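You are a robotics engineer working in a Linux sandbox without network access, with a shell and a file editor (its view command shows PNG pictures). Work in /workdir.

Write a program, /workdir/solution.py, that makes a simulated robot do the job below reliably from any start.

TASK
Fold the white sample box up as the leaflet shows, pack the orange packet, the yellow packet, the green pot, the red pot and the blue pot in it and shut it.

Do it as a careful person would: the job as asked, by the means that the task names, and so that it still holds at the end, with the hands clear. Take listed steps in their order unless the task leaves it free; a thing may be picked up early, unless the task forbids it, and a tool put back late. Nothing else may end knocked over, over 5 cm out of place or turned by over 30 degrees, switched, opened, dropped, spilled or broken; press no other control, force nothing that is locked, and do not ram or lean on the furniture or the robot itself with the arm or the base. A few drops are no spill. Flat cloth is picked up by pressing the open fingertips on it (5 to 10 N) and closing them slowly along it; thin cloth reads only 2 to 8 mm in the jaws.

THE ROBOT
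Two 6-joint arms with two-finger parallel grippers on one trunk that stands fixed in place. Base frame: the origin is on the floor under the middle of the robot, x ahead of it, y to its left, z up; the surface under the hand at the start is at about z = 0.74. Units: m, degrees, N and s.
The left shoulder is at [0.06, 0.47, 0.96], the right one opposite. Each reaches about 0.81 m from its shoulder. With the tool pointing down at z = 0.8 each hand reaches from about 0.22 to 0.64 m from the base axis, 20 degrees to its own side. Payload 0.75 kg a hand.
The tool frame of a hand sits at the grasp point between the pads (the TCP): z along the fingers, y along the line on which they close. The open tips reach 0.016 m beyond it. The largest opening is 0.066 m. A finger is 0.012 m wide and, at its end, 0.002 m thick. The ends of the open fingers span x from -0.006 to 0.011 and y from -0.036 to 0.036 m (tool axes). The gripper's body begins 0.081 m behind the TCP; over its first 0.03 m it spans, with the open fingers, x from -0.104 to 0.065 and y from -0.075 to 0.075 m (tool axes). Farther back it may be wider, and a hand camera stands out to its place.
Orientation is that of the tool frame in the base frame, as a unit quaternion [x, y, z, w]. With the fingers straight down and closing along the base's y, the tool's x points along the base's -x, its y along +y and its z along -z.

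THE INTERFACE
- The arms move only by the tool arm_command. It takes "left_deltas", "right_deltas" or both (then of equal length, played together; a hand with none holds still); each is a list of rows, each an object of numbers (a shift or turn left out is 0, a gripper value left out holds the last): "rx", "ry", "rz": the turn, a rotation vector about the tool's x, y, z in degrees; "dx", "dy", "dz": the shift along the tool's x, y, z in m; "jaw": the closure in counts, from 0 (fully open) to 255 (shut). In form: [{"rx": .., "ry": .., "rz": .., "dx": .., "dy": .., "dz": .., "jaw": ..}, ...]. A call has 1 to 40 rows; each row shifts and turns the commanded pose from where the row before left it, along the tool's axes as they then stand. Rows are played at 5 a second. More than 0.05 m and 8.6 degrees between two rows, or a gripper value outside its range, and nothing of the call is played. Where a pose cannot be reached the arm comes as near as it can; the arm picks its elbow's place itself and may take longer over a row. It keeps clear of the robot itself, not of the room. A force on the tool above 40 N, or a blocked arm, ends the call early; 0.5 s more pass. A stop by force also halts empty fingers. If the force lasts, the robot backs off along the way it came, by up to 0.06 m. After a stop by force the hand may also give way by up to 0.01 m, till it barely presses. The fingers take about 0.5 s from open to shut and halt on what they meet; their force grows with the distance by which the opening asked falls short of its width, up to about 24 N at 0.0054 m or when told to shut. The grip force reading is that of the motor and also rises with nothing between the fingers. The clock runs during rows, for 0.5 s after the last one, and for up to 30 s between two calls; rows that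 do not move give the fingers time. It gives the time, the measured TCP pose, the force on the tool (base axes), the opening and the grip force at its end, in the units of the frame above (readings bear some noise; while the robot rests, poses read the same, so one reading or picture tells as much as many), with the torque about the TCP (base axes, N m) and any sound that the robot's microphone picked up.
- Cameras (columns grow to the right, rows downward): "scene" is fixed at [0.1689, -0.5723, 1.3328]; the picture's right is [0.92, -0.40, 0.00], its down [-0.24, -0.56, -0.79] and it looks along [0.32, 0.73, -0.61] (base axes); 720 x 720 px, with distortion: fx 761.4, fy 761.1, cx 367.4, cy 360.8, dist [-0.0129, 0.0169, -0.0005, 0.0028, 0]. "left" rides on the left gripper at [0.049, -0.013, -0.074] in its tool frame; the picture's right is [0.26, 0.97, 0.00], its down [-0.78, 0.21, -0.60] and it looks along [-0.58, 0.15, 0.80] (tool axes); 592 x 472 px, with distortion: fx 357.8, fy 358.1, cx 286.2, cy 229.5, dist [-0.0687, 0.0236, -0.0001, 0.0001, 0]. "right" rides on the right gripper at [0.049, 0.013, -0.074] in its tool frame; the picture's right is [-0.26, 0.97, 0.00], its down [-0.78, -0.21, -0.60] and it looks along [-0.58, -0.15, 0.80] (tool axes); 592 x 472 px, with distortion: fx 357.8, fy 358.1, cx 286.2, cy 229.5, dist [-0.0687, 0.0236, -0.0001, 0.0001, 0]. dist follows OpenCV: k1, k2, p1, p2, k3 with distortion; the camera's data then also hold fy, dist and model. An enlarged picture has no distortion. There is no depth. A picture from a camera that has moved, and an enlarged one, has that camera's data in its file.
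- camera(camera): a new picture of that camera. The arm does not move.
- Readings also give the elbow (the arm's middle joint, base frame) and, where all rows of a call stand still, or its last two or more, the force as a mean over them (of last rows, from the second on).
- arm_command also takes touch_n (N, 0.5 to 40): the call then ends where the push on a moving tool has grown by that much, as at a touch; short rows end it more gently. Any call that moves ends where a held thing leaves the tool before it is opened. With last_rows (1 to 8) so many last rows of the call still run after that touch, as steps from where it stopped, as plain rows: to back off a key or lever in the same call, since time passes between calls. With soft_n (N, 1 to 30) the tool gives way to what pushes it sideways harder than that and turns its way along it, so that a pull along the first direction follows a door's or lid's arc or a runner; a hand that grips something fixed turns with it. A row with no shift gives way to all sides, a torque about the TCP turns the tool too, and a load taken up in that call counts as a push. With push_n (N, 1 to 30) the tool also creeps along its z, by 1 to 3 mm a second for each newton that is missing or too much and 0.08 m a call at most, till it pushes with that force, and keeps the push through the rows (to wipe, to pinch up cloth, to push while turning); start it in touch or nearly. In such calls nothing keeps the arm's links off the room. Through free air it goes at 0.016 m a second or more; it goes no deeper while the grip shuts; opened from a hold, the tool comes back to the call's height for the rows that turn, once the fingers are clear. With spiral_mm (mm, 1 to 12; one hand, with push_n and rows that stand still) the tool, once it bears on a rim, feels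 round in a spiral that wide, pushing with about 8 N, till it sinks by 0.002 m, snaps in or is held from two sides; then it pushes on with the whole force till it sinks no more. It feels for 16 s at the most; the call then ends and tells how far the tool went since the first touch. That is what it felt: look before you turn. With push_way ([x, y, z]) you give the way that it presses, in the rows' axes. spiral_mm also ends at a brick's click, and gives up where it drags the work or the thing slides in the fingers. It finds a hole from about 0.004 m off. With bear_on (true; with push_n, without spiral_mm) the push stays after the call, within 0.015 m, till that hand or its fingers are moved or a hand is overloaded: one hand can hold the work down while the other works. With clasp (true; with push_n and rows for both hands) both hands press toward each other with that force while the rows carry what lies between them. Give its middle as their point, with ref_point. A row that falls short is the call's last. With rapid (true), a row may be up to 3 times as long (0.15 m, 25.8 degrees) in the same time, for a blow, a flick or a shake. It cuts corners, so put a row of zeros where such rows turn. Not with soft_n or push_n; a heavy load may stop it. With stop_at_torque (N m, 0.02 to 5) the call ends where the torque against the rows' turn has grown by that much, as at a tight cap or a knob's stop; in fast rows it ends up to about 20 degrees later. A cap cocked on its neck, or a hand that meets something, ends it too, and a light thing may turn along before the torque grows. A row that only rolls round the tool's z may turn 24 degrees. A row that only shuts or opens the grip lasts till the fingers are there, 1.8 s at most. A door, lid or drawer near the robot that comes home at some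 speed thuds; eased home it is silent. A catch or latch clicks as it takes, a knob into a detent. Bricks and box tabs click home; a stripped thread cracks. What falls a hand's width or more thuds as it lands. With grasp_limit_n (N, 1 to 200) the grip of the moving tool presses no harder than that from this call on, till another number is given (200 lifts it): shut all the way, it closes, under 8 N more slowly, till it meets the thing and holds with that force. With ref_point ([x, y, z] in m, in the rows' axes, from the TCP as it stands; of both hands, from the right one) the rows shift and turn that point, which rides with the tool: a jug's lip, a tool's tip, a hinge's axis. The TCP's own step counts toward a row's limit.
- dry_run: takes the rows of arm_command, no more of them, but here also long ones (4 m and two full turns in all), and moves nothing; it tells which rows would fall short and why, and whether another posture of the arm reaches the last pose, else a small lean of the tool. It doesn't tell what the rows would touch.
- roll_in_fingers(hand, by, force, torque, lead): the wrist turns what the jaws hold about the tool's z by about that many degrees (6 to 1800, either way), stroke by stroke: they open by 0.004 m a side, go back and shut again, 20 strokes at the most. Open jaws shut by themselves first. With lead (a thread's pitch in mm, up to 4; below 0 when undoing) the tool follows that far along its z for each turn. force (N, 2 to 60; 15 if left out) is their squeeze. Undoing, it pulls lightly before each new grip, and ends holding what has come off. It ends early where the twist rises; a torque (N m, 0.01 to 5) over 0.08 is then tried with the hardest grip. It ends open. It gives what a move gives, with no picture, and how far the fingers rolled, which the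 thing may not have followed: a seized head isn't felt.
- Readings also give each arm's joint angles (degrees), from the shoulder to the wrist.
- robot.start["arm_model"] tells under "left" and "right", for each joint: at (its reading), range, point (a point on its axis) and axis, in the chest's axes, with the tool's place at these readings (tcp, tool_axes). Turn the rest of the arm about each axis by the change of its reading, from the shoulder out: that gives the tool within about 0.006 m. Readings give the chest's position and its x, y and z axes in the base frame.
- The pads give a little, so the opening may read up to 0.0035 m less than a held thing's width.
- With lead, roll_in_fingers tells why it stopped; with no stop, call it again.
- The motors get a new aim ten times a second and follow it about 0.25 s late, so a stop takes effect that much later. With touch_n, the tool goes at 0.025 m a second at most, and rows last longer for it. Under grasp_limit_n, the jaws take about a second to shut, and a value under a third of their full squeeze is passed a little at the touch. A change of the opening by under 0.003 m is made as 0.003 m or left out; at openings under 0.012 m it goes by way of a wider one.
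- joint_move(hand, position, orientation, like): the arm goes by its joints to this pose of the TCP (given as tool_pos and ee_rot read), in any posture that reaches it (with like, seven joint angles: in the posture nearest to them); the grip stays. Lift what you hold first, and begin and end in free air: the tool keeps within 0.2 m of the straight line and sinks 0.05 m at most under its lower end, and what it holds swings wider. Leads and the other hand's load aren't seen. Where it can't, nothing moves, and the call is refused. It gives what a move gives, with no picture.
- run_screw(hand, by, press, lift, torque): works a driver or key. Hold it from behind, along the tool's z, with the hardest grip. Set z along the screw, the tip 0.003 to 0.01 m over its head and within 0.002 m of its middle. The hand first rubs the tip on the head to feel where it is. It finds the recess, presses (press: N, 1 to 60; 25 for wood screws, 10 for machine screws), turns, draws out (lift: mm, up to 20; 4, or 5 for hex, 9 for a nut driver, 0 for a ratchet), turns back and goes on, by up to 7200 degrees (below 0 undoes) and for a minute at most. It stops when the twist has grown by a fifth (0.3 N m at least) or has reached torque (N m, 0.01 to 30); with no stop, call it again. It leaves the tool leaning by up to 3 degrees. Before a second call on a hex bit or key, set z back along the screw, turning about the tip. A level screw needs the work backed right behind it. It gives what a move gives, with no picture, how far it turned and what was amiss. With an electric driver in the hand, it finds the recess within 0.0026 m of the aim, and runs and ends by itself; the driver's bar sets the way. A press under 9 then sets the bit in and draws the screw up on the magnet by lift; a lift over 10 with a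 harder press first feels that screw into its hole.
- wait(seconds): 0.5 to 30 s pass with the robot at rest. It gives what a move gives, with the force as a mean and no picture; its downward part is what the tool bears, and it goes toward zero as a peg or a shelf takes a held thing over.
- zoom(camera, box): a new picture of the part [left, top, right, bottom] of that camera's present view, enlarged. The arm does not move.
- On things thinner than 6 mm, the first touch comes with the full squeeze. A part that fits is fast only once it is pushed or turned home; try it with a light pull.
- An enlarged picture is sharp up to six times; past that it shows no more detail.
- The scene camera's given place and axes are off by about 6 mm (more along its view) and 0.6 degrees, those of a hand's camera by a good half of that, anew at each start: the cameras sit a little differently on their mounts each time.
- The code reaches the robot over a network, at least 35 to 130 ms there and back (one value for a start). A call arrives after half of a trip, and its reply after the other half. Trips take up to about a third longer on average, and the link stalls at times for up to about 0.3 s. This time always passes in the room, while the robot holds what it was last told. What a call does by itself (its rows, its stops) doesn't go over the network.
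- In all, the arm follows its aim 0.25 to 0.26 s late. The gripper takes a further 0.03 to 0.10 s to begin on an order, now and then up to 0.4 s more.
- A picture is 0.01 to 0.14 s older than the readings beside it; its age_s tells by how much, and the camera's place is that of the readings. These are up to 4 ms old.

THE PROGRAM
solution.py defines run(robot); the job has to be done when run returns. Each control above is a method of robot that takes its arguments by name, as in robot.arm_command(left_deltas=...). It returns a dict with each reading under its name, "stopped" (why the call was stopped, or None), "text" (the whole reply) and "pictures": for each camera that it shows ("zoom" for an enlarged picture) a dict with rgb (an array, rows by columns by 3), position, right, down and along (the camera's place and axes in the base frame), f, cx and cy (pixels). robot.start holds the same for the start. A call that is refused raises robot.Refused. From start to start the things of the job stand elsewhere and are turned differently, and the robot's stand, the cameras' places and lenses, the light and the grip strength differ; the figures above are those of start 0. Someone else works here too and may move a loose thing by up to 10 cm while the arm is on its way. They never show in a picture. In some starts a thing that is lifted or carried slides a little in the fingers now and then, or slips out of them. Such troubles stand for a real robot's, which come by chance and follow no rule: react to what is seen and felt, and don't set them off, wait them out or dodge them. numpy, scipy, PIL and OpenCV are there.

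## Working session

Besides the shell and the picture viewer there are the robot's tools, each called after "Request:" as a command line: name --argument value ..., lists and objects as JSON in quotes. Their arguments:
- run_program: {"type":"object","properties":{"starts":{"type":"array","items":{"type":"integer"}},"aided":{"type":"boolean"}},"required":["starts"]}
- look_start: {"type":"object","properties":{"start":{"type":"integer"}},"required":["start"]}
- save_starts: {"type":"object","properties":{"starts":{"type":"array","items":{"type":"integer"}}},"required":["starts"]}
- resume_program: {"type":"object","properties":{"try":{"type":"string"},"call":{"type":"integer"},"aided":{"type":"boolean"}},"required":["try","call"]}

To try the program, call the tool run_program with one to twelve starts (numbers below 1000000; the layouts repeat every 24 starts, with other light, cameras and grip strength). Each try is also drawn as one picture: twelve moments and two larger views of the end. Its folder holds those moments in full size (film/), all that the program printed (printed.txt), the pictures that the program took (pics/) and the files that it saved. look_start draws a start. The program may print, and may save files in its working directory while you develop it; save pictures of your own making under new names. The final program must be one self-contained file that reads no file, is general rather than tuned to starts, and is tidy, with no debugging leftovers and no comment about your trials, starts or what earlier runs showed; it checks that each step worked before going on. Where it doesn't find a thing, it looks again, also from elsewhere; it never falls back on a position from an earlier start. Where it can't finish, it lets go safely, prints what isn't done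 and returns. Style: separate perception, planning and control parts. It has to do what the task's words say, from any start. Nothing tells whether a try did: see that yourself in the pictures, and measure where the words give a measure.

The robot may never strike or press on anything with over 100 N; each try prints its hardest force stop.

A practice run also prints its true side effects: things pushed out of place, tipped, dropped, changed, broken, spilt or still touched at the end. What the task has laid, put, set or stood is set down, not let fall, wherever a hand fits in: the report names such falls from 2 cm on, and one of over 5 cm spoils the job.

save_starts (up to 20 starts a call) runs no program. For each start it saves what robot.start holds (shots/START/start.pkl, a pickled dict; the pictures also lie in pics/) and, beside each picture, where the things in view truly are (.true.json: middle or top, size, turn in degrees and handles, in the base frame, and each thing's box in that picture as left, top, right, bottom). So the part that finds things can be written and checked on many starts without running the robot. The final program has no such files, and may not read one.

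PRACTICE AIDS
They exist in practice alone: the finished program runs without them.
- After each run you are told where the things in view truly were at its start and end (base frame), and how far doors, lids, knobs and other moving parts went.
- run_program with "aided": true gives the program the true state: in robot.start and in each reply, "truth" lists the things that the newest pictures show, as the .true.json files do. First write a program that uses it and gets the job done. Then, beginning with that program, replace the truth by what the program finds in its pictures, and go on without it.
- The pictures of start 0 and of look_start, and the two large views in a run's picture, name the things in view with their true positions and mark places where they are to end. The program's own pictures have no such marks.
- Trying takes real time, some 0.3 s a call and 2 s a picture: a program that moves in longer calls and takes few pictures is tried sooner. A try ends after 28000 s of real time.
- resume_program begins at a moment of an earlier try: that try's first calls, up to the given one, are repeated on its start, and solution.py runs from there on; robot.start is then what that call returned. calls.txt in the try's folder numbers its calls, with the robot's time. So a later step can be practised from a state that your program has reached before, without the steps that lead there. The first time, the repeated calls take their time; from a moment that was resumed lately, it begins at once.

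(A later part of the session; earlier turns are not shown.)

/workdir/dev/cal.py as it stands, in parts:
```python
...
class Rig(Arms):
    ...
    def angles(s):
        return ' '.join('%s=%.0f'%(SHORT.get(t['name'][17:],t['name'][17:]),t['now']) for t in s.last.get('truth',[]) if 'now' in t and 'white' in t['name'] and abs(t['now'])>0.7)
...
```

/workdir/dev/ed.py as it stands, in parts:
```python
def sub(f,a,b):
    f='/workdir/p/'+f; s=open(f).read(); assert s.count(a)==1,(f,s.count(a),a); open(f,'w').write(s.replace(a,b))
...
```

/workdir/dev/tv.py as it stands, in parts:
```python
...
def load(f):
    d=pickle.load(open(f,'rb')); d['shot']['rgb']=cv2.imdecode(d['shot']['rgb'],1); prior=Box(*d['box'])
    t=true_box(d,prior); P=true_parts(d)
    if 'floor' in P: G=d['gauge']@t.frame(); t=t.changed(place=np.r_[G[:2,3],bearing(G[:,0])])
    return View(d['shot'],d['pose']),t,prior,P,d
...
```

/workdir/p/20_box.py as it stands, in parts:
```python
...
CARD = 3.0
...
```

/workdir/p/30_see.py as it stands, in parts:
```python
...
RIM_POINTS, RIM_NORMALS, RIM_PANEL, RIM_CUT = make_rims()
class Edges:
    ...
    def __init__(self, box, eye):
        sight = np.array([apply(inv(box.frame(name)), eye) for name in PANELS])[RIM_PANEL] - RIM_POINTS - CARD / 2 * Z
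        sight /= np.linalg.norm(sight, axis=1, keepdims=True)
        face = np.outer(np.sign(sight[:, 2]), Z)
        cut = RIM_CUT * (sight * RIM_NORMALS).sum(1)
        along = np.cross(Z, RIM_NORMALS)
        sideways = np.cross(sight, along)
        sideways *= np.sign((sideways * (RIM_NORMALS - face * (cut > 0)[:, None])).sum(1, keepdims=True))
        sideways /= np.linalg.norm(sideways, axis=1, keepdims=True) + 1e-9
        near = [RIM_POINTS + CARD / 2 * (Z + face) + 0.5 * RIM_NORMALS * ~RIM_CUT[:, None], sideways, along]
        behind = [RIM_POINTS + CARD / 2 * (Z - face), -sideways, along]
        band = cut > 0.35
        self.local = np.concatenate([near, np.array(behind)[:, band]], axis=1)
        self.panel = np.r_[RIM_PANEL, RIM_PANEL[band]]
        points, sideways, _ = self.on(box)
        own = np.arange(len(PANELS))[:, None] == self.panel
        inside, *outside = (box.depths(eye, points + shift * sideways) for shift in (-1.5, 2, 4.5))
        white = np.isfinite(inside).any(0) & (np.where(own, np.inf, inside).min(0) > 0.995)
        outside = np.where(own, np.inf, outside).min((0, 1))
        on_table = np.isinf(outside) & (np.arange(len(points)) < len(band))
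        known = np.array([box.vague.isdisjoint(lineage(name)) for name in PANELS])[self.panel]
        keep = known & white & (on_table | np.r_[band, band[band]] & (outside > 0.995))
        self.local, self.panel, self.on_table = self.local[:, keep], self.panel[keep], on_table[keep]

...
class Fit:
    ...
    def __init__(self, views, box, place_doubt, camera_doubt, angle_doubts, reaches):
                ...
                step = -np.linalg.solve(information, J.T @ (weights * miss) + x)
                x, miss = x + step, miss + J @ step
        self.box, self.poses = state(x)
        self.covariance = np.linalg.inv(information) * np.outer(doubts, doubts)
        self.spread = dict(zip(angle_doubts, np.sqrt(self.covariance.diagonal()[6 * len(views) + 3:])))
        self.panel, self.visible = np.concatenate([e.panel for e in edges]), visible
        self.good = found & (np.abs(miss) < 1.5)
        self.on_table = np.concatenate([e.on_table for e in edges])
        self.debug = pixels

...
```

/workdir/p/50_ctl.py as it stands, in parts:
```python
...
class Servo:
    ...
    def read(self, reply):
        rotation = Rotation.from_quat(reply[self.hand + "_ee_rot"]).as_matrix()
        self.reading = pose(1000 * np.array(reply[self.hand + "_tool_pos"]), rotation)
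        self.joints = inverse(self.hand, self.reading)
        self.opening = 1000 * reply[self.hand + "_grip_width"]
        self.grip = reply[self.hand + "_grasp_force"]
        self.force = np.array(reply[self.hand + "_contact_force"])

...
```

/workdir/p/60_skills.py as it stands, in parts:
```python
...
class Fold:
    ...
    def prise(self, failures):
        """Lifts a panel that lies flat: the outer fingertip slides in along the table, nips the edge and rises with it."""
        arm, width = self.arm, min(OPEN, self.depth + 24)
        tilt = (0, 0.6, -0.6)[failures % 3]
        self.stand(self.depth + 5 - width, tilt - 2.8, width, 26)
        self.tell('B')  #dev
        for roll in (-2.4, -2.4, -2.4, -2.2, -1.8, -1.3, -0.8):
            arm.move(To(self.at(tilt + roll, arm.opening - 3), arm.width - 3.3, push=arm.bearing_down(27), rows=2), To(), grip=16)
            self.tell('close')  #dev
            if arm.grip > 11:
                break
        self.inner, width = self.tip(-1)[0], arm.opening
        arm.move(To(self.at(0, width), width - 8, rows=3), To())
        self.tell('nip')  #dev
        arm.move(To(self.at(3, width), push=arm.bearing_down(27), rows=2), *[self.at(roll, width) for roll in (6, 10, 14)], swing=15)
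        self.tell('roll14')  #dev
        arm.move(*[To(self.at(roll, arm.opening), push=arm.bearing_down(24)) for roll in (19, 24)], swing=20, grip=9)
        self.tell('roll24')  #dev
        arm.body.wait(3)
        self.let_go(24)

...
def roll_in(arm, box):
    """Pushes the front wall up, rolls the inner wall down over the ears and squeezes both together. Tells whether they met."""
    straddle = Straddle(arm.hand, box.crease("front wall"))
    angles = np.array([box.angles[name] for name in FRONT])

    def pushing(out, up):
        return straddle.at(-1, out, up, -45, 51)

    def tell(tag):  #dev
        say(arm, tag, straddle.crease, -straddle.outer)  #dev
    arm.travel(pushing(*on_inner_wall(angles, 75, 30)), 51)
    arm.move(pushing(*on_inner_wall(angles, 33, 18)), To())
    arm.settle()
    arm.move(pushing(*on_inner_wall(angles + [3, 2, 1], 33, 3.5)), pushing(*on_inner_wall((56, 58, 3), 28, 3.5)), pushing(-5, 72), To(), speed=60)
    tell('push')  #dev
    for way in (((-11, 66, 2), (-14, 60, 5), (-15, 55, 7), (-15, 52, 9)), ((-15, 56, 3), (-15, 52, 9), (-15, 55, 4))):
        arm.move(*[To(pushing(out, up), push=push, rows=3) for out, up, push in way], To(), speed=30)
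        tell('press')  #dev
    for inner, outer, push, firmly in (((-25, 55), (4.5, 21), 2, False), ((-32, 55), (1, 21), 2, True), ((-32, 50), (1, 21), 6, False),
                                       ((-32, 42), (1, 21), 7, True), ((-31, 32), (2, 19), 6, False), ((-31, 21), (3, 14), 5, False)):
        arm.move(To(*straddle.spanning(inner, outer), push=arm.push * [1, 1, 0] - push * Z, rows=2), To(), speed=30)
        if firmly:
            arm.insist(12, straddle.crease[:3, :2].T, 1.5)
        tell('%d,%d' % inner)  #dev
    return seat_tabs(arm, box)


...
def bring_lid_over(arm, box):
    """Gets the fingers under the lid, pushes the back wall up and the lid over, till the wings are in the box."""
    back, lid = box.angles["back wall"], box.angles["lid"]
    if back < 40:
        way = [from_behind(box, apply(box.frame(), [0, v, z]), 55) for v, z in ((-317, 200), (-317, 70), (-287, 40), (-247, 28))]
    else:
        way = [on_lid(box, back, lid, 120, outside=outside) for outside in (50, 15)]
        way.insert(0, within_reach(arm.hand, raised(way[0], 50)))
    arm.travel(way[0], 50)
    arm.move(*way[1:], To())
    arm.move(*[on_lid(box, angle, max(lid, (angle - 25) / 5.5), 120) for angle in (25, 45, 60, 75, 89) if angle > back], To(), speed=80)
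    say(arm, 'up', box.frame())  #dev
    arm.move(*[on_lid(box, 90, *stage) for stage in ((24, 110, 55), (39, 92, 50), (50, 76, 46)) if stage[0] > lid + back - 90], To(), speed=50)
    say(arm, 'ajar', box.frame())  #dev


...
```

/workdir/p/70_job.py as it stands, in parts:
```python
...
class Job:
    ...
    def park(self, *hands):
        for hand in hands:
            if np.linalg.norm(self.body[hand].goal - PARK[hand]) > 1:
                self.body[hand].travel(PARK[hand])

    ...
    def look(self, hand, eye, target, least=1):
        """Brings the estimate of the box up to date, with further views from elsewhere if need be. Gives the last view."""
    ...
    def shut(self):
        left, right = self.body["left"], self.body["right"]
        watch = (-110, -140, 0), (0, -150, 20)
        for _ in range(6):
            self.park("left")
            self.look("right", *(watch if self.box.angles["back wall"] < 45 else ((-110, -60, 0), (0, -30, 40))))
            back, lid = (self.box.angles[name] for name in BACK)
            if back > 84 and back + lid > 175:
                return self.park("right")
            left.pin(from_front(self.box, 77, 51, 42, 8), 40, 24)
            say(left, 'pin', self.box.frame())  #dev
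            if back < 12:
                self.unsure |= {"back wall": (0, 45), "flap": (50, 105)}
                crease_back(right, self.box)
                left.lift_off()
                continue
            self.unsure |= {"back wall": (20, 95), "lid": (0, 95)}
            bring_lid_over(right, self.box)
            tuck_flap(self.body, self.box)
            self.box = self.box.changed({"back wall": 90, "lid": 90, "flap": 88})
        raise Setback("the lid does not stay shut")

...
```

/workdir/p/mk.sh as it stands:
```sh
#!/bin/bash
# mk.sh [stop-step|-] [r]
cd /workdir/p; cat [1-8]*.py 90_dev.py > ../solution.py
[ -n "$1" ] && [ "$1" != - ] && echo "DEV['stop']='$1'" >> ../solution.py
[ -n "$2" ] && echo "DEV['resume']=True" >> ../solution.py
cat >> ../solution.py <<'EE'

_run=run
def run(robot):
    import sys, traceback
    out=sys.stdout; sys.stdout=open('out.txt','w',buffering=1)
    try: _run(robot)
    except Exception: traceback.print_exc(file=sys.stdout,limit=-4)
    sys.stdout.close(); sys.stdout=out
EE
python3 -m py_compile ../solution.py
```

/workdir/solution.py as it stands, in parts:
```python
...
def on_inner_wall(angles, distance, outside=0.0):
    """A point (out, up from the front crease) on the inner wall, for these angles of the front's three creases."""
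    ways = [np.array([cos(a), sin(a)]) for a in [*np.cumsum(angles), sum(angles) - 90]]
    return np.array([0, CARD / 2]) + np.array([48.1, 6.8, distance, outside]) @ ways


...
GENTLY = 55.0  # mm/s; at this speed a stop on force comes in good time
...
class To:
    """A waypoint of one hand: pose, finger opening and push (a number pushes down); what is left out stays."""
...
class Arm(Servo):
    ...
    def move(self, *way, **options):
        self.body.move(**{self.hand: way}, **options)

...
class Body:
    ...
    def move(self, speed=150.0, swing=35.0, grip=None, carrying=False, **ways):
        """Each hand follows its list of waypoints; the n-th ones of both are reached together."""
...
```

```bash
cd /workdir/p; cat 40_plan.py
```

```text
# =====================================================================================
# Planning
# =====================================================================================

PARK = {"left": pose([330, 400, 1030], pointing_down(-10)), "right": pose([330, -380, 1030], pointing_down(10))}
OWN_SIDE = {"left": 1, "right": -1}
OTHER = {"left": "right", "right": "left"}
WORK_X = 380.0  # here both arms reach every crease
NEAREST_X = 258.0  # any nearer, a hand would meet the robot's stand
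NEAR_SIDE_ROOM = np.array([14.0, 0, 0])  # so much farther out, a hand on the flat near side stays clear of the robot


def strain(hand, T):
    """How far a pose lies beyond what the arm takes with ease; 0 or less is good."""
    q = inverse(hand, T)
    return max(np.linalg.norm(wrist_offset(hand, T)) - 580, 3 * np.max(JOINT_RANGE[:, 0] + 4 - q), 3 * np.max(q - JOINT_RANGE[:, 1] + 4))


def within_reach(hand, T):
    """The pose, drawn toward the shoulder as far as need be."""
    wrist = wrist_offset(hand, T)
    level = np.linalg.norm(wrist[:2])
    return pose(-max(0, level - np.sqrt(585**2 - wrist[2]**2)) * unit(wrist * [1, 1, 0])) @ T


def raised(T, height):
    return pose(height * Z) @ T


def hand_balls(width):
    """Balls (x, y, z, radius) that fill the fingers and the gripper's body."""
    balls = [(x, y, -93, 13) for x in (-14, 14) for y in range(-62, 63, 31)] + [(52, 0, -82, 18), (-80, 0, -105, 28)]
    for back in np.arange(0, 90, 6.0):
        radius, half = min(1 + 0.21 * back, 10), min(6 + 0.42 * back, 25)
        balls += [(2 + k * (half - radius), side * (width / 2 + radius), 16 - back, radius) for k in (-1, 0, 1) for side in (-1, 1)]
    return np.array(balls)


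def clearance(T, width, items, box=None, shifts=np.zeros((1, 3))):
    """The room between the hand and the items and box walls, for each shift of the pose."""
    balls = hand_balls(width)
    points = (apply(T, balls[:, :3]) + shifts[:, None]).reshape(-1, 3)
    distances = [item.distance(points) for item in items] + [np.full(len(points), 50.0)]
    if box is not None:
        distances.append(box.distance(points, [name for name in CREASES if box.angles[name] > 10]))
    return (np.min(distances, axis=0).reshape(len(shifts), -1) - balls[:, 3]).min(1)


# -------------------------------------------------------------------------------- looking

def viewpoint(hand, eye, target):
    """The tool pose that puts the hand's camera at the eye, with the target in plain sight before the fingers."""
    way = np.subtract(target, eye)
    lean = np.clip(np.degrees(np.arccos(-unit(way)[2])) - 20, -10, 40)
    R = pointing_down(bearing(way) - 14 * OWN_SIDE[hand], lean, bearing(way))
    return within_reach(hand, tool_at(eye, R, np.array([49, -13 * OWN_SIDE[hand], -74])))


def survey_poses(hand, box):
    """Poses of many wrist postures from which a hand sees its half of the flat blank."""
    side, target = OWN_SIDE[hand], apply(box.frame(), [0, -70 + 100 * OWN_SIDE[hand], 0])
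    ahead = bearing(target - SHOULDER[hand])
    for yaw, lean, toward, height in ((0, 0, 0, 210), (-70, 10, 0, 160), (-30, 30, 70, 120), (40, 30, -70, 140),
                                      (80, 10, 0, 120), (0, 35, 0, 180), (10, -15, 0, 100)):
        R = pointing_down(ahead + side * yaw, lean, ahead + side * toward)
        sight = R @ [-0.58, 0, 0.8]
        point = target - sight * height / max(-sight[2], 0.6)
        yield within_reach(hand, pose([np.clip(point[0], 280, 450), point[1], TABLE + height], R))


def crease_watch(hand, name):
    """Where the camera should be, and what it should aim at, to see a crease's panel from inside (box axes)."""
    panel = PANELS[name]
    middle = panel.hinge + 20 * Z
    if panel.outward[0]:
        return middle - 105 * panel.outward + 90 * OWN_SIDE[hand] * Y, middle - 105 * panel.outward
    return middle - 90 * panel.outward - 90 * X, middle - 50 * panel.outward


# -------------------------------------------------------------------------------- folding

FULL_ROLL = 46  # rolled any farther, the gripper's body would come down on the card


class Straddle:
    """Tool poses with the fingers on both sides of a crease, in that crease's axes."""

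    def __init__(self, hand, crease, along=0.0, lean=0.0):
        self.hand, self.crease, self.along, self.lean = hand, crease, along, lean
        self.outer = 1 if crease[0, 0] * OWN_SIDE[hand] + 0.5 * crease[1, 0] > 0 else -1

    def at(self, finger, out, up, roll, width):
        """finger: +1 places the outer fingertip, -1 the inner one, 0 the point between them."""
        axes = turn(Y, -roll) @ turn(X, self.lean) @ pointing_down(-90 * self.outer)
        corner = 5 * abs(sin(self.lean)) * np.array([-sin(roll), 0, cos(roll)])
        return self.crease @ tool_at(np.array([out, self.along, up]) + corner, axes, fingertip(finger * self.outer, width))

    def holding(self, radius, angle):
        """With the panel between the fingers, folded to that angle."""
        return self.at(0, radius * cos(angle), CARD / 2 + radius * sin(angle), angle - 90, 0)

    def spanning(self, inner, outer):
        """The pose and the opening that put both fingertips at these points (out, up)."""
        span = np.subtract(outer, inner)
        return self.at(-1, *inner, bearing(span), np.hypot(*span)), np.hypot(*span)


def plan_fold(box, name, hands, items):
    """The easiest way to stand over a crease, with room for the outer finger beside the items; and its cost."""

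    def cost(straddle):
        way = [straddle.at(-1, PANELS[name].depth - 62, 3, roll, OPEN) for roll in (-5, 20, 34, FULL_ROLL)]
        if max(strain(straddle.hand, way[k]) for k in (0, -1)) > 40:
            return np.inf
        straight = 14 - min(inverse(straddle.hand, T)[4] for T in way)
        return (max(0, 15 + max(strain(straddle.hand, T) for T in way)) + 3 * max(0, straight) + 0.5 * abs(straddle.lean)
                + 0.1 * abs(straddle.along) + 3 * max(0, 4 - clearance(way[0], OPEN, items)[0]))

    reach = 24 if name.endswith("wing") else 57
    straddles = [Straddle(hand, box.crease(name), along, lean) for hand in hands
                 for along in np.linspace(-reach, reach, 7) for lean in range(-24, 25, 4)]
    return min(((straddle, cost(straddle)) for straddle in straddles), key=lambda option: option[1])


def plan_press(depth, inner, start, end):
    """Rolls and openings with which the outer finger takes a panel from one angle to another, never sliding down it."""
    stages, upright = [], 90 + FULL_ROLL
    for angle in [*np.arange(start, min(end, upright) - 6, 14), end]:
        normal = np.array([sin(angle), -cos(angle)])
        edge = depth * np.array([cos(angle), sin(angle)]) + CARD / 2 * normal - [inner, CARD / 2]
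        rolling = bearing(edge) - np.degrees(np.arcsin(min(depth * sin(start) / np.linalg.norm(edge), 1)))
        roll = np.clip(max(rolling + 3, FULL_ROLL * (angle - start) / (122 - start)), 0, FULL_ROLL)
        closing = np.array([cos(roll), sin(roll)])
        stages.append((roll, edge @ closing if angle < upright else (CARD / 2 - normal @ [inner, 2.5]) / (normal @ closing)))
    return stages


def plan_pull(box, items):
    """How far to pull the flat blank toward the robot, so that the far side is easy to fold up."""
    room = apply(box.frame(), RIM_POINTS)[:, 0].min() - 100
    pulls = [0] + [pull for pull in (30, 45, 60) if pull < room]
    return min(pulls, key=lambda pull: plan_fold(Box(box.place - [pull, 0, 0]), "far side", HANDS, items)[1] + 0.15 * pull)


def plan_haul(box, place):
    """The easiest hold on the raised far side by which to slide the box to a place: at its start and its end."""

    def cost(ends):
        worst = max(strain(end.hand, end.holding(22, box.angles["far side"])) for end in ends)
        return max(0, 15 + worst) + 0.2 * abs(ends[0].lean) + 0.1 * abs(ends[0].along)

    creases = box.crease("far side"), box.changed(place=place).crease("far side")
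    return min(([Straddle(hand, crease, along, lean) for crease in creases] for hand in HANDS
                for along in np.linspace(-50, 50, 7) for lean in range(-24, 25, 4)), key=cost)


def work_place(box):
    """A place square before the robot, with the lid no farther to the right than it lies now."""
    return np.array([WORK_X, np.clip(apply(box.frame(), RIM_POINTS)[:, 1].min() - RIM_POINTS[:, 1].min(), 15, 90), 0])


def ear_pose(hand, box, name, angle, follow, lean, height, width, behind):
    """The pose with one fingertip behind an ear that stands at an angle, and the jaws turned to follow it."""
    hinge, F = PANELS[name].hinge, box.frame()
    radial, inward = (lambda a: np.sign(hinge) * [-sin(a), cos(a), 0]), (lambda a: np.sign(hinge) * [-cos(a), -sin(a), 0])
    R = pointing_down(bearing(-radial(follow)), lean, -90 * OWN_SIDE[hand])
    point = [np.sign(hinge[0]) * 103, hinge[1], height + 2.4 * sin(angle)] + (PANELS[name].depth - 9.5) * radial(angle)
    return F @ tool_at(point - behind * inward(angle), R, fingertip(-np.sign(R[:, 1] @ inward(follow)), width))


def ear_strain(hand, box, name, lean):
    return max(strain(hand, ear_pose(hand, box, name, angle, min(angle, 134), lean, 16, 18, behind))
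               for angle, behind in ((0, 25), (60, 0), (100, 0), (152 if "back" in name else 122, 0)))


def ear_place(hand, box, name, place):
    """The work place, or one so much nearer and turned that the hand reaches the ear."""
    places = [place + k * np.array([-12, 3, -5]) for k in range(4 if name.startswith("far") else 1)]
    return next((p for p in places if ear_strain(hand, box.changed(place=p), name, 14) < -5), places[-1])


def on_inner_wall(angles, distance, outside=0.0):
    """A point (out, up from the front crease) on the inner wall, for these angles of the front's three creases."""
    ways = [np.array([cos(a), sin(a)]) for a in [*np.cumsum(angles), sum(angles) - 90]]
    return np.array([0, CARD / 2]) + np.array([48.1, 6.8, distance, outside]) @ ways


def from_front(box, v, z, lean, edge):
    """The left hand leaning in over the front wall, with an edge of its fingertips at (v, z)."""
    return box.frame() @ tool_at([0, v, z], pointing_down(-90, lean, -90), np.array([edge, 0, 16]))


def from_behind(box, point, lean):
    """The right hand leaning in from behind the lid, with the upper edge of its fingertips at a point."""
    return tool_at(point, box.frame()[:3, :3] @ pointing_down(90, lean, 90), np.array([-1, 0, 16]))


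def on_lid(box, back, lid, distance, lean=55, outside=0.0):
    """The right hand's fingertips on the lid's outer face, at that distance from its hinge."""
    frame = box.changed({"back wall": back, "lid": lid}).frame("lid")
    return from_behind(box, apply(frame, [0, PANELS["lid"].hinge[1] - distance, -outside]), lean)


# -------------------------------------------------------------------------------- packing

PACKING_X = 350.0  # here the hands reach every slot without leaning far
PACKED_AREA = np.array([[-88.0, -63.0], [88.0, 60.0]])  # clear of the wings and the flap that come down beside it
POT_SLOTS, PACKET_SLOTS = [(58, 22), (0, 22), (-58, 22)], [(34, -35), (-34, -35)]
STAGING = {"left": [(20, 145), (60, 215)], "right": [(0, -200), (-30, -130)]}
NUDGES = np.array([(u, v, 0.0) for u in range(-4, 5, 2) for v in range(-4, 5, 2)])


def packed(box, item, margin=0.0):
    outline = apply(inv(box.frame()), item.outline())[:, :2]
    return np.all((outline >= PACKED_AREA[0] + margin) & (outline <= PACKED_AREA[1] - margin))


def hold_pose(point, heading, lean):
    return tool_at(point + 16 * Z, pointing_down(heading, lean, heading), np.array([2.5, 0, 7]))


def look_pose(hand, hold):
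    """A pose above a hold, from which the hand's camera sees the whole item."""
    back = hold @ pose([18, 0, -85])
    return within_reach(hand, raised(back, max(0, hold[2, 3] + 75 - back[2, 3])))


class Carry:
    """How one hand takes an item and where it sets it down. The offset is its heading less the item's yaw."""

    def __init__(self, hand, item, offset, lean, spare):
        self.hand, self.item, self.offset, self.lean = hand, item, offset, lean
        self.skew = 0 if item.round else abs((offset + 45) % 90 - 45)
        self.width = POT_WIDTH if item.round else PACKET[1 - round(offset / 90) % 2]
        self.opening = min(self.width + self.skew / 2 + spare, OPEN)
        self.goal, self.cost = None, np.inf

    def pose_at(self, item):
        return hold_pose(item.point, item.yaw + self.offset, self.lean)

    def trouble(self, item, width, box, others, shifts=np.zeros((1, 3))):
        """The cost of standing over the item: strain, and lack of room, also toward whatever stands behind it."""
        T = self.pose_at(item)
        stretch = 3 * max(0, strain(self.hand, T)) + 0.02 * abs(inverse(self.hand, T)[5])
        if stretch > 30 or T[0, 3] < NEAREST_X:
            return np.full(len(shifts), np.inf)
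        balls = hand_balls(width)
        ahead = (apply(T, balls[:, :3]) - item.point) @ [0.86, 0, -0.52] + balls[:, 3]
        room = clearance(T, width, others, box, shifts)
        behind = max(0, ahead.max() - 32) if item.point[0] > WORK_X + 140 else 0
        return np.where(room > -1, stretch + 4 * behind + 3 * np.maximum(0, 4 - room), np.inf)


def grasps(item, box, others, leans, skews):
    """For each hand, lean and width of grip, the best way to take the item, with its cost."""
    offsets = range(0, 360, 15) if item.round else [k + skew for k in range(0, 360, 90) for skew in skews]
    best = {}
    for hand, lean, offset, spare in itertools.product(HANDS, leans, offsets, (20, 11)):
        carry = Carry(hand, item, offset, lean, spare)
        cost = carry.trouble(item, carry.opening, box, others)[0] + 0.2 * lean + 0.8 * carry.skew + 5 * (carry.width > 50) + 4 * (spare < 20)
        if cost < best.get((hand, lean, carry.width), (70, None))[0]:
            best[hand, lean, carry.width] = cost, carry
    return best.values()


def cheapest(carries):
    return min((carry for carry in carries if carry and carry.goal), key=lambda carry: carry.cost, default=None)


def plan_packing(item, box, others):
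    """The best way to carry the item straight into a free slot; None if there is no good one."""
    carries, shifts = [], NUDGES @ box.frame()[:3, :3].T
    slots = [slot for slot in (POT_SLOTS if item.round else PACKET_SLOTS)
             if all(np.linalg.norm(other.point - apply(box.frame(), [*slot, CARD])) > 35 for other in others)]
    for cost, carry in grasps(item, box, others, range(0, 25, 6), [0]):
        for slot, yaw in itertools.product(slots, range(0, 360, 15 if item.round else 90)):
            goal = Item(item.name, apply(box.frame(), [*slot, CARD]), box.place[2] + yaw - carry.offset)
            costs = carry.trouble(goal, carry.width + 5, box, others, shifts) + 0.4 * np.linalg.norm(NUDGES, axis=1)
            costs += cost + 0.003 * (slot[0] + 58) * (24 - carry.lean)
            for k in np.argsort(costs):
                moved = Item(item.name, goal.point + shifts[k], goal.yaw)
                if costs[k] >= min(carry.cost, 45):
                    break
                if packed(box, moved, 2) and all(other.distance(moved.outline()).min() > 3 for other in others):
                    carry.goal, carry.cost = moved, costs[k]
        carries.append(carry)
    return cheapest(carries)


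def plan_shifting(item, box, others, points):
    """The best way to set the item down, turned anyhow, at one of the points given for the hand that takes it."""
    carries = []
    for cost, carry in grasps(item, box, others, range(0, 49, 6), range(-24, 25, 12)):
        for (rank, point), turned in itertools.product(enumerate(points[carry.hand]), range(-90, 91, 15)):
            goal = Item(item.name, point, item.yaw + turned)
            total = cost + carry.trouble(goal, carry.width + 10, box, others)[0] + 0.03 * abs(turned) + 10 * rank
            if total < carry.cost and all(other.distance(goal.outline()).min() > 6 for other in others):
                carry.goal, carry.cost = goal, total
        carries.append(carry)
    return cheapest(carries)


def plan_next_carry(box, items, stowed):
    """Packs the loose item that is easiest to pack, or sets one down near the box, to be taken anew from there."""
    loose = {item: [other for other in items if other is not item] for item in items if item.name not in stowed}
    direct = cheapest(plan_packing(item, box, others) for item, others in loose.items())
    if direct and direct.cost < 22:
        return direct
    points = {hand: [box.resting(apply(box.frame(), [*spot, 0])) for spot in spots] for hand, spots in STAGING.items()}
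    far_off = [item for item in loose if all(np.linalg.norm(item.point - point) > 20 for point in sum(points.values(), []))]
    return cheapest(plan_shifting(item, box, loose[item], points) for item in far_off) or direct


def overlap(item, place):
    """How far the item stands within the room that the blank, with its far side up, takes at this place."""
    outline = apply(inv(on_table(place)), item.outline())
    return max((-16 if "far side" in lineage(name) else 3) - panel.distance(outline).min() for name, panel in PANELS.items())


def spot_aside(item, place, others):
    """The nearest point, away from the robot, where the item is out of the way and apart from the others."""
    spots = [Item(item.name, item.point + [x, y, 0], item.yaw) for x in range(0, 160, 4) for y in range(-60, 61, 15)]
    spots = [spot for spot in spots if overlap(spot, place) < -4]
    crowding = [max([0] + [72 - np.linalg.norm(spot.point - other.point) for other in others]) for spot in spots]
    return spots[np.argmin([np.abs(spot.point - item.point) @ [1, 1.5, 0] + 5 * crowd for spot, crowd in zip(spots, crowding)])].point
```

```bash
cd /workdir; cat dev/ed.py; cat dev/tv.py; cat dev/lg.py; tail -40 runs/077_start6/out.txt | cut -c1-250; ls runs/077_start6 | tail -30
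```

```text
def sub(f,a,b):
    f='/workdir/p/'+f; s=open(f).read(); assert s.count(a)==1,(f,s.count(a),a); open(f,'w').write(s.replace(a,b))
def between(f,a,b,new):
    f='/workdir/p/'+f; s=open(f).read(); assert s.count(a)==1,(f,s.count(a),a); i=s.index(a); j=s.index(b,i+1) if b else len(s); open(f,'w').write(s[:i]+new+s[j:])
import sys,glob,pickle,time
for f in sorted(glob.glob('/workdir/p/[1-9]*.py')): exec(open(f).read())
def load(f):
    d=pickle.load(open(f,'rb')); d['shot']['rgb']=cv2.imdecode(d['shot']['rgb'],1); prior=Box(*d['box'])
    t=true_box(d,prior); P=true_parts(d)
    if 'floor' in P: G=d['gauge']@t.frame(); t=t.changed(place=np.r_[G[:2,3],bearing(G[:,0])])
    return View(d['shot'],d['pose']),t,prior,P,d
def draw(view,box,k=1.3,where=None):
    im=cv2.resize(view.shot['rgb'][:,:,::-1],None,fx=k,fy=k); e=Edges(box,view.pose[:3,3]); px,ways=e.shown(view,box,where); f,vis,off=nearest_edges(view,px,ways,2.5)
    for p,g,o,t in zip(px,f,vis,e.on_table):
        if o: cv2.circle(im,np.int32(p*k+k/2),1,(0,200,0) if g else (0,0,255) if t else (255,0,0),-1)
    return im
def files(pats): return sorted(sum((glob.glob('/workdir/runs/%s*/v%s*.pkl'%tuple((p+':').split(':')[:2])) for p in pats.split(',')),[]))
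def sheet(ims,n=3):
    ims=ims+[ims[0]*0]*(-len(ims)%min(n,len(ims))); cv2.imwrite('/workdir/a.jpg',np.vstack([np.hstack(ims[i:i+n]) for i in range(0,len(ims),n)]))
if __name__=='__main__':
    if sys.argv[1]=='show':
        fs=files(sys.argv[2]); k=float(sys.argv[3]) if len(sys.argv)>3 else 0.9
        sheet([draw(*load(f)[:2],k) for f in fs],int(1600/592/k))
    else:
        bad=n=un=0
        for f in files(sys.argv[1]):
            if 'look' not in f: continue
            view,tb,prior,P,d=load(f)
            if d['nviews']>1: continue
            un_=d['unsure']; t=time.time(); F,dbt=track([view],prior,un_); err=F.box.place-tb.place
            wrong=[k for k in un_ if k in P and abs(F.box.angles[k]-tb.angles[k])>4]; sure=F.shows_box() and not dbt; n+=1; un+=not sure
            isbad=bool(wrong) or ('floor' in P and np.abs(err).max()>2.5); bad+=isbad and sure
            if isbad or not sure or len(sys.argv)>2: print(f[14:-9],'BAD' if isbad and sure else '','' if F.shows_box() else 'LOST','%.1fs'%(time.time()-t),F.good.sum(),'%.2f'%F.share(F.on_table),err.round(1),' '.join('%s%s=%.0f(%.0f)s%.1f'%('*?'[k in dbt],SHORT[k],F.box.angles[k],tb.angles[k],F.spread[k]) for k in un_))
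        print(n,'views',un,'unsure',bad,'bad')
import sys,re,glob
# lg.py RUN from to [filter]: compact log
run,a,b=sys.argv[1:4]; pat=sys.argv[4] if len(sys.argv)>4 else '.'
L=open(glob.glob('/workdir/runs/%s*/out.txt'%run)[0]).read().split('\n')
i=next((k for k,l in enumerate(L) if re.search(a,l)),0); j=next((k for k,l in enumerate(L) if k>i and re.search(b,l)),len(L))
prev={}
for l in L[i:j+1]:
    if not re.search(pat,l): continue
    if l.startswith('  . '):
        def f(m):
            k,v=m.group(1),int(m.group(2)); o=prev.get(k)
            if o is not None and abs(o-v)<3: return ''
            prev[k]=v; return m.group(0)
        l=re.sub(r' ([A-Z]+)=(-?\d+)',f,l)
    l=re.sub(r'(\d)\.(?!\d)',r'\1',l); l=re.sub(r'\s+',' ',l).replace('[ ','[').replace(' ]',']').replace('-0 ','0 ').replace('-0]','0]')
    print(l[:int(sys.argv[5]) if len(sys.argv)>5 else 150])
LOOK 060 r m842 136 0.60 LOST [348.  10.   0.] err [3.7 0.6 0.4] *BW=84(87) ?LID=97(93)
SETBACK 848 the box is not clearly seen
LOOK 061 r m852 135 0.58 LOST [346.  12.  -1.] err [ 1.6  3.3 -0.6] *BW=80(87) ?LID=98(93)
LOOK 062 r m852 110 0.52 LOST [346.   6.  -0.] err [ 1.8 -3.5  0. ] ?BW=100(87) *LID=76(93)
LOOK 063 r m852 131 0.54 LOST [348.  10.   0.] err [3.4 0.5 0.4] ?BW=84(87) ?LID=93(93)
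SETBACK 858 the box is not clearly seen
LOOK 064 r m862 145 0.57 LOST [346.  12.  -1.] err [ 1.8  3.1 -1.2] *BW=82(87) *LID=97(93)
LOOK 065 r m862 103 0.48 LOST [346.   6.  -0.] err [ 1.4 -2.9 -0.1] ?BW=100(87) *LID=76(93)
LOOK 066 r m862 153 0.67 LOST [348.  10.   0.] err [3.2 0.6 0.4] *BW=84(87) ?LID=99(93)
SETBACK 868 the box is not clearly seen
LOOK 067 r m872 132 0.55 LOST [346.  13.  -1.] err [ 1.9  3.5 -0.8] *BW=81(87) ?LID=98(93)
LOOK 068 r m872 123 0.54 LOST [346.   6.  -1.] err [ 1.5 -3.  -0.3] ?BW=101(87) *LID=76(93)
LOOK 069 r m872 140 0.62 LOST [348.  10.   0.] err [3.8 0.5 0.4] *BW=84(87) ?LID=97(93)
SETBACK 878 the box is not clearly seen
Traceback (most recent call last):
  File "solution.py", line 1901, in attempt
    step()
    ~~~~^^
  File "solution.py", line 1866, in shut
    self.look("right", *(watch if self.box.angles["back wall"] < 45 else ((-110, -60, 0), (0, -30, 40))))
    ~~~~~~~~~^^^^^^^^^^^^^^^^^^^^^^^^^^^^^^^^^^^^^^^^^^^^^^^^^^^^^^^^^^^^^^^^^^^^^^^^^^^^^^^^^^^^^^^^^^^^
  File "solution.py", line 1614, in look
    raise Setback("the box is not clearly seen")
<run_path>.Setback: the box is not clearly seen

During handling of the above exception, another exception occurred:

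Traceback (most recent call last):
  File "solution.py", line 2005, in run
    try: _run(robot)
         ~~~~^^^^^^^
  File "solution.py", line 1916, in run
    trouble = job.attempt(step)
  File "solution.py", line 1906, in attempt
    dev_setback()  #dev
    ~~~~~~~~~~~^^
  File "solution.py", line 1974, in dev_setback
    if DEV['setbacks']>DEV.get('most',3): raise RuntimeError('enough')
                                          ^^^^^^^^^^^^^^^^^^^^^^^^^^^^
RuntimeError: enough
v040_items.pkl
v041_hover.pkl
v042_look.pkl
v043_items.pkl
v044_items.pkl
v045_hover.pkl
v046_look.pkl
v047_items.pkl
v048_items.pkl
v049_hover.pkl
v050_look.pkl
v051_items.pkl
v052_look.pkl
v053_look.pkl
v054_g65.pkl
v055_gpush.pkl
v056_g73.pkl
v057_g81.pkl
v058_look.pkl
v059_look.pkl
v060_look.pkl
v061_look.pkl
v062_look.pkl
v063_look.pkl
v064_look.pkl
v065_look.pkl
v066_look.pkl
v067_look.pkl
v068_look.pkl
v069_look.pkl
```

```bash
cd /workdir; python3 - <<'E'
exec(open('/workdir/dev/ed.py').read())
sub('30_see.py',"near = [RIM_POINTS + CARD / 2 * (Z + face) + 0.5 * RIM_NORMALS * ~RIM_CUT[:, None], sideways, along]","near = [RIM_POINTS + CARD / 2 * (Z + np.where(RIM_CUT[:, None], face, sideways)), sideways, along]")
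E
python3 dev/tv.py show 077_start6:058,077_start6:059,077_start6:060 0.85; python3 dev/tv.py 077_start6 all | tail -20
```

```text
077_start6/v033   0.2s 229 0.96 [-0.1  0.6 -0.2] 
077_start6/v038   0.2s 230 0.96 [ 0.   0.9 -0.1] 
077_start6/v042   0.2s 227 0.95 [-0.   0.7 -0.1] 
077_start6/v046   0.2s 226 0.95 [ 0.   0.7 -0.1] 
077_start6/v050   0.2s 230 0.96 [ 0.1  0.6 -0.1] 
077_start6/v052   0.2s 160 0.88 [ 0.8 -0.4 -0.1] 
077_start6/v053   0.8s 156 0.84 [ 0.   0.1 -0. ] *BW=23(23)s0.9 *FL=79(80)s0.9
077_start6/v058   4.7s 195 0.86 [ 1.7  1.4 -0.3] *BW=86(87)s1.5 *LID=95(93)s2.6
077_start6/v059  LOST 4.7s 144 0.65 [ 3.1  0.8 -0.1] *BW=83(87)s2.9 *LID=89(93)s2.8
077_start6/v060   4.8s 209 0.86 [ 1.7  0.2 -0.3] *BW=86(87)s1.5 *LID=95(93)s2.0
077_start6/v061   4.4s 205 0.84 [ 1.6  1.3 -0.3] *BW=86(87)s1.4 *LID=95(93)s1.9
077_start6/v062  LOST 3.6s 140 0.64 [ 3.2  1.  -0.2] *BW=83(87)s2.9 *LID=89(93)s2.8
077_start6/v063   4.1s 208 0.79 [ 2.1  0.1 -0.3] *BW=86(87)s1.5 *LID=94(93)s1.8
077_start6/v064   4.3s 232 0.87 [ 1.9  1.7 -0.3] *BW=86(87)s1.4 *LID=95(93)s1.5
077_start6/v065  LOST 4.1s 142 0.65 [ 2.9  0.8 -0.1] *BW=83(87)s2.9 *LID=89(93)s2.8
077_start6/v066   4.5s 240 0.89 [ 1.5  0.2 -0.3] *BW=86(87)s1.4 *LID=94(93)s1.5
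077_start6/v067   4.5s 192 0.83 [ 2.1  1.3 -0.3] *BW=86(87)s1.5 ?LID=96(93)s4.5
077_start6/v068  LOST 4.4s 140 0.65 [ 3.2  0.3 -0.1] *BW=83(87)s2.9 *LID=89(93)s2.8
077_start6/v069   4.4s 237 0.83 [ 1.6  0.  -0.4] *BW=86(87)s1.4 *LID=93(93)s1.6
37 views 6 unsure 0 bad
```

View /workdir/a.jpg

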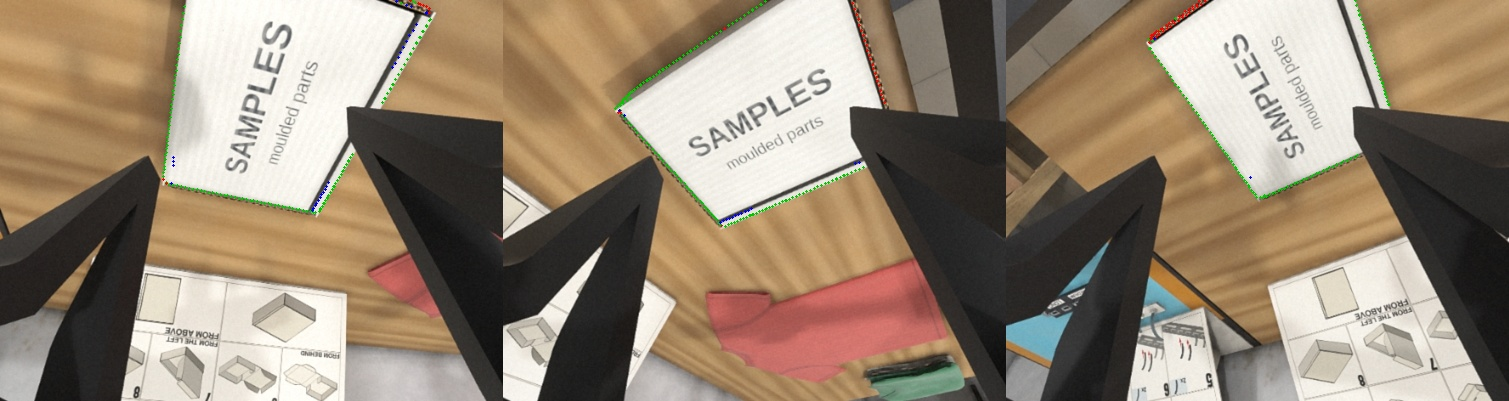

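```bash
cd /workdir; python3 - <<'E'
exec(open('/workdir/dev/ed.py').read())
sub('70_job.py','''        watch = (-110, -140, 0), (0, -150, 20)
        for _ in range(6):
            self.park("left")
            self.look("right", *(watch if self.box.angles["back wall"] < 45 else ((-110, -60, 0), (0, -30, 40))))
''','''        for _ in range(6):
            self.park("left")
            if self.box.angles["back wall"] < 45:
                self.look("right", (-110, -140, 0), (0, -150, 20))
            else:
                self.look("right", (-70, -130, 0), (-20, -50, 40), least=2)
''')
sub('60_skills.py',"    arm.move(*way[1:], To())\n","    arm.move(*way[1:], To(), speed=GENTLY)\n")
sub('60_skills.py',"    arm.move(pushing(*on_inner_wall(angles, 33, 18)), To())\n","    arm.move(pushing(*on_inner_wall(angles, 33, 18)), To(), speed=GENTLY)\n")
sub('60_skills.py','"""Lifts a panel that lies flat: the outer fingertip slides in along the table, nips the edge and rises with it."""','"""Lifts a panel that lies flat: the outer fingertip slides in along the table till it meets the edge, and rises with it."""')
sub('90_dev.py',"DEV.get('most',3)","DEV.get('most',5)")
E
cat > p/final.sh <<'E'
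#!/bin/bash
cd /workdir/p; cat [1-8]*.py | grep -v '#dev$' | python3 -c "
import sys,re
s=sys.stdin.read()
s=re.sub(r'\n{4,}','\n\n\n',s).rstrip()+'\n'
open('/workdir/solution.py','w').write(s)"
python3 -m py_compile ../solution.py; python3 -m pyflakes ../solution.py 2>/dev/null
E
chmod +x p/final.sh; sed -i 's/        self.debug = pixels/        self.debug = pixels  #dev/' p/30_see.py; cd p; ./mk.sh; python3 -c "
import pickle
L=pickle.load(open('/workdir/dev/layouts.pkl','rb')); print(type(L)); 
for k in (L if isinstance(L,dict) else range(len(L))): print(k, str(L[k])[:200].replace('\n',' '))" | cut -c1-130 | head -30
```

```text
<class 'dict'>
0 (array([345., 124., -12.]), {'orange packet': (np.float64(554.0), np.float64(-1.0), -91.0), 'yellow packet': (np.float64(535.0),
1 (array([351.,   4.,  10.]), {'orange packet': (np.float64(559.0), np.float64(-49.0), 97.0), 'yellow packet': (np.float64(572.0),
2 (array([305., -82., -20.]), {'orange packet': (np.float64(512.0), np.float64(-99.0), -108.0), 'yellow packet': (np.float64(551.0
3 (array([381., 176., -13.]), {'orange packet': (np.float64(547.0), np.float64(45.0), -111.0), 'yellow packet': (np.float64(585.0)
4 (array([407., 135., -18.]), {'orange packet': (np.float64(571.0), np.float64(-43.0), -13.0), 'yellow packet': (np.float64(535.0)
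5 (array([321.,  10., -25.]), {'orange packet': (np.float64(525.0), np.float64(-128.0), 58.0), 'yellow packet': (np.float64(464.0)
6 (array([389.,  11.,   3.]), {'orange packet': (np.float64(598.0), np.float64(-48.0), -99.0), 'yellow packet': (np.float64(607.0)
7 (array([349., 161.,  -2.]), {'orange packet': (np.float64(563.0), np.float64(-105.0), -18.0), 'yellow packet': (np.float64(575.0
8 (array([357., 143.,   3.]), {'orange packet': (np.float64(496.0), np.float64(-207.0), -1.0), 'yellow packet': (np.float64(554.0)
9 (array([338.,  98.,   8.]), {'orange packet': (np.float64(532.0), np.float64(27.0), -92.0), 'yellow packet': (np.float64(550.0),
10 (array([394., 107., -20.]), {'orange packet': (np.float64(543.0), np.float64(-191.0), 83.0), 'yellow packet': (np.float64(581.0
11 (array([409., 186., -33.]), {'orange packet': (np.float64(573.0), np.float64(2.0), -102.0), 'yellow packet': (np.float64(614.0)
12 (array([334., 107., -26.]), {'orange packet': (np.float64(483.0), np.float64(-120.0), -59.0), 'yellow packet': (np.float64(469.
13 (array([350.,  94.,  -2.]), {'orange packet': (np.float64(552.0), np.float64(-111.0), -87.0), 'yellow packet': (np.float64(477.
14 (array([301.,   5.,  -5.]), {'orange packet': (np.float64(523.0), np.float64(-31.0), -99.0), 'yellow packet': (np.float64(496.0
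15 (array([404., 111.,   4.]), {'orange packet': (np.float64(591.0), np.float64(-240.0), 126.0), 'yellow packet': (np.float64(606.
16 (array([344., -18.,   0.]), {'orange packet': (np.float64(552.0), np.float64(-62.0), 14.0), 'yellow packet': (np.float64(543.0)
17 (array([392.,  61., -13.]), {'orange packet': (np.float64(575.0), np.float64(-54.0), 46.0), 'yellow packet': (np.float64(583.0)
18 (array([351.,  49., -33.]), {'orange packet': (np.float64(527.0), np.float64(-123.0), -34.0), 'yellow packet': (np.float64(568.
19 (array([379., 109., -30.]), {'orange packet': (np.float64(560.0), np.float64(-15.0), -75.0), 'yellow packet': (np.float64(582.0
20 (array([380., 140., -24.]), {'orange packet': (np.float64(566.0), np.float64(33.0), -103.0), 'yellow packet': (np.float64(592.0
21 (array([311., -69., -36.]), {'orange packet': (np.float64(505.0), np.float64(-167.0), 13.0), 'yellow packet': (np.float64(526.0
22 (array([313.,   7., -27.]), {'orange packet': (np.float64(537.0), np.float64(-53.0), -83.0), 'yellow packet': (np.float64(455.0
23 (array([338., 108.,   4.]), {'orange packet': (np.float64(546.0), np.float64(-102.0), -90.0), 'yellow packet': (np.float64(550.
```

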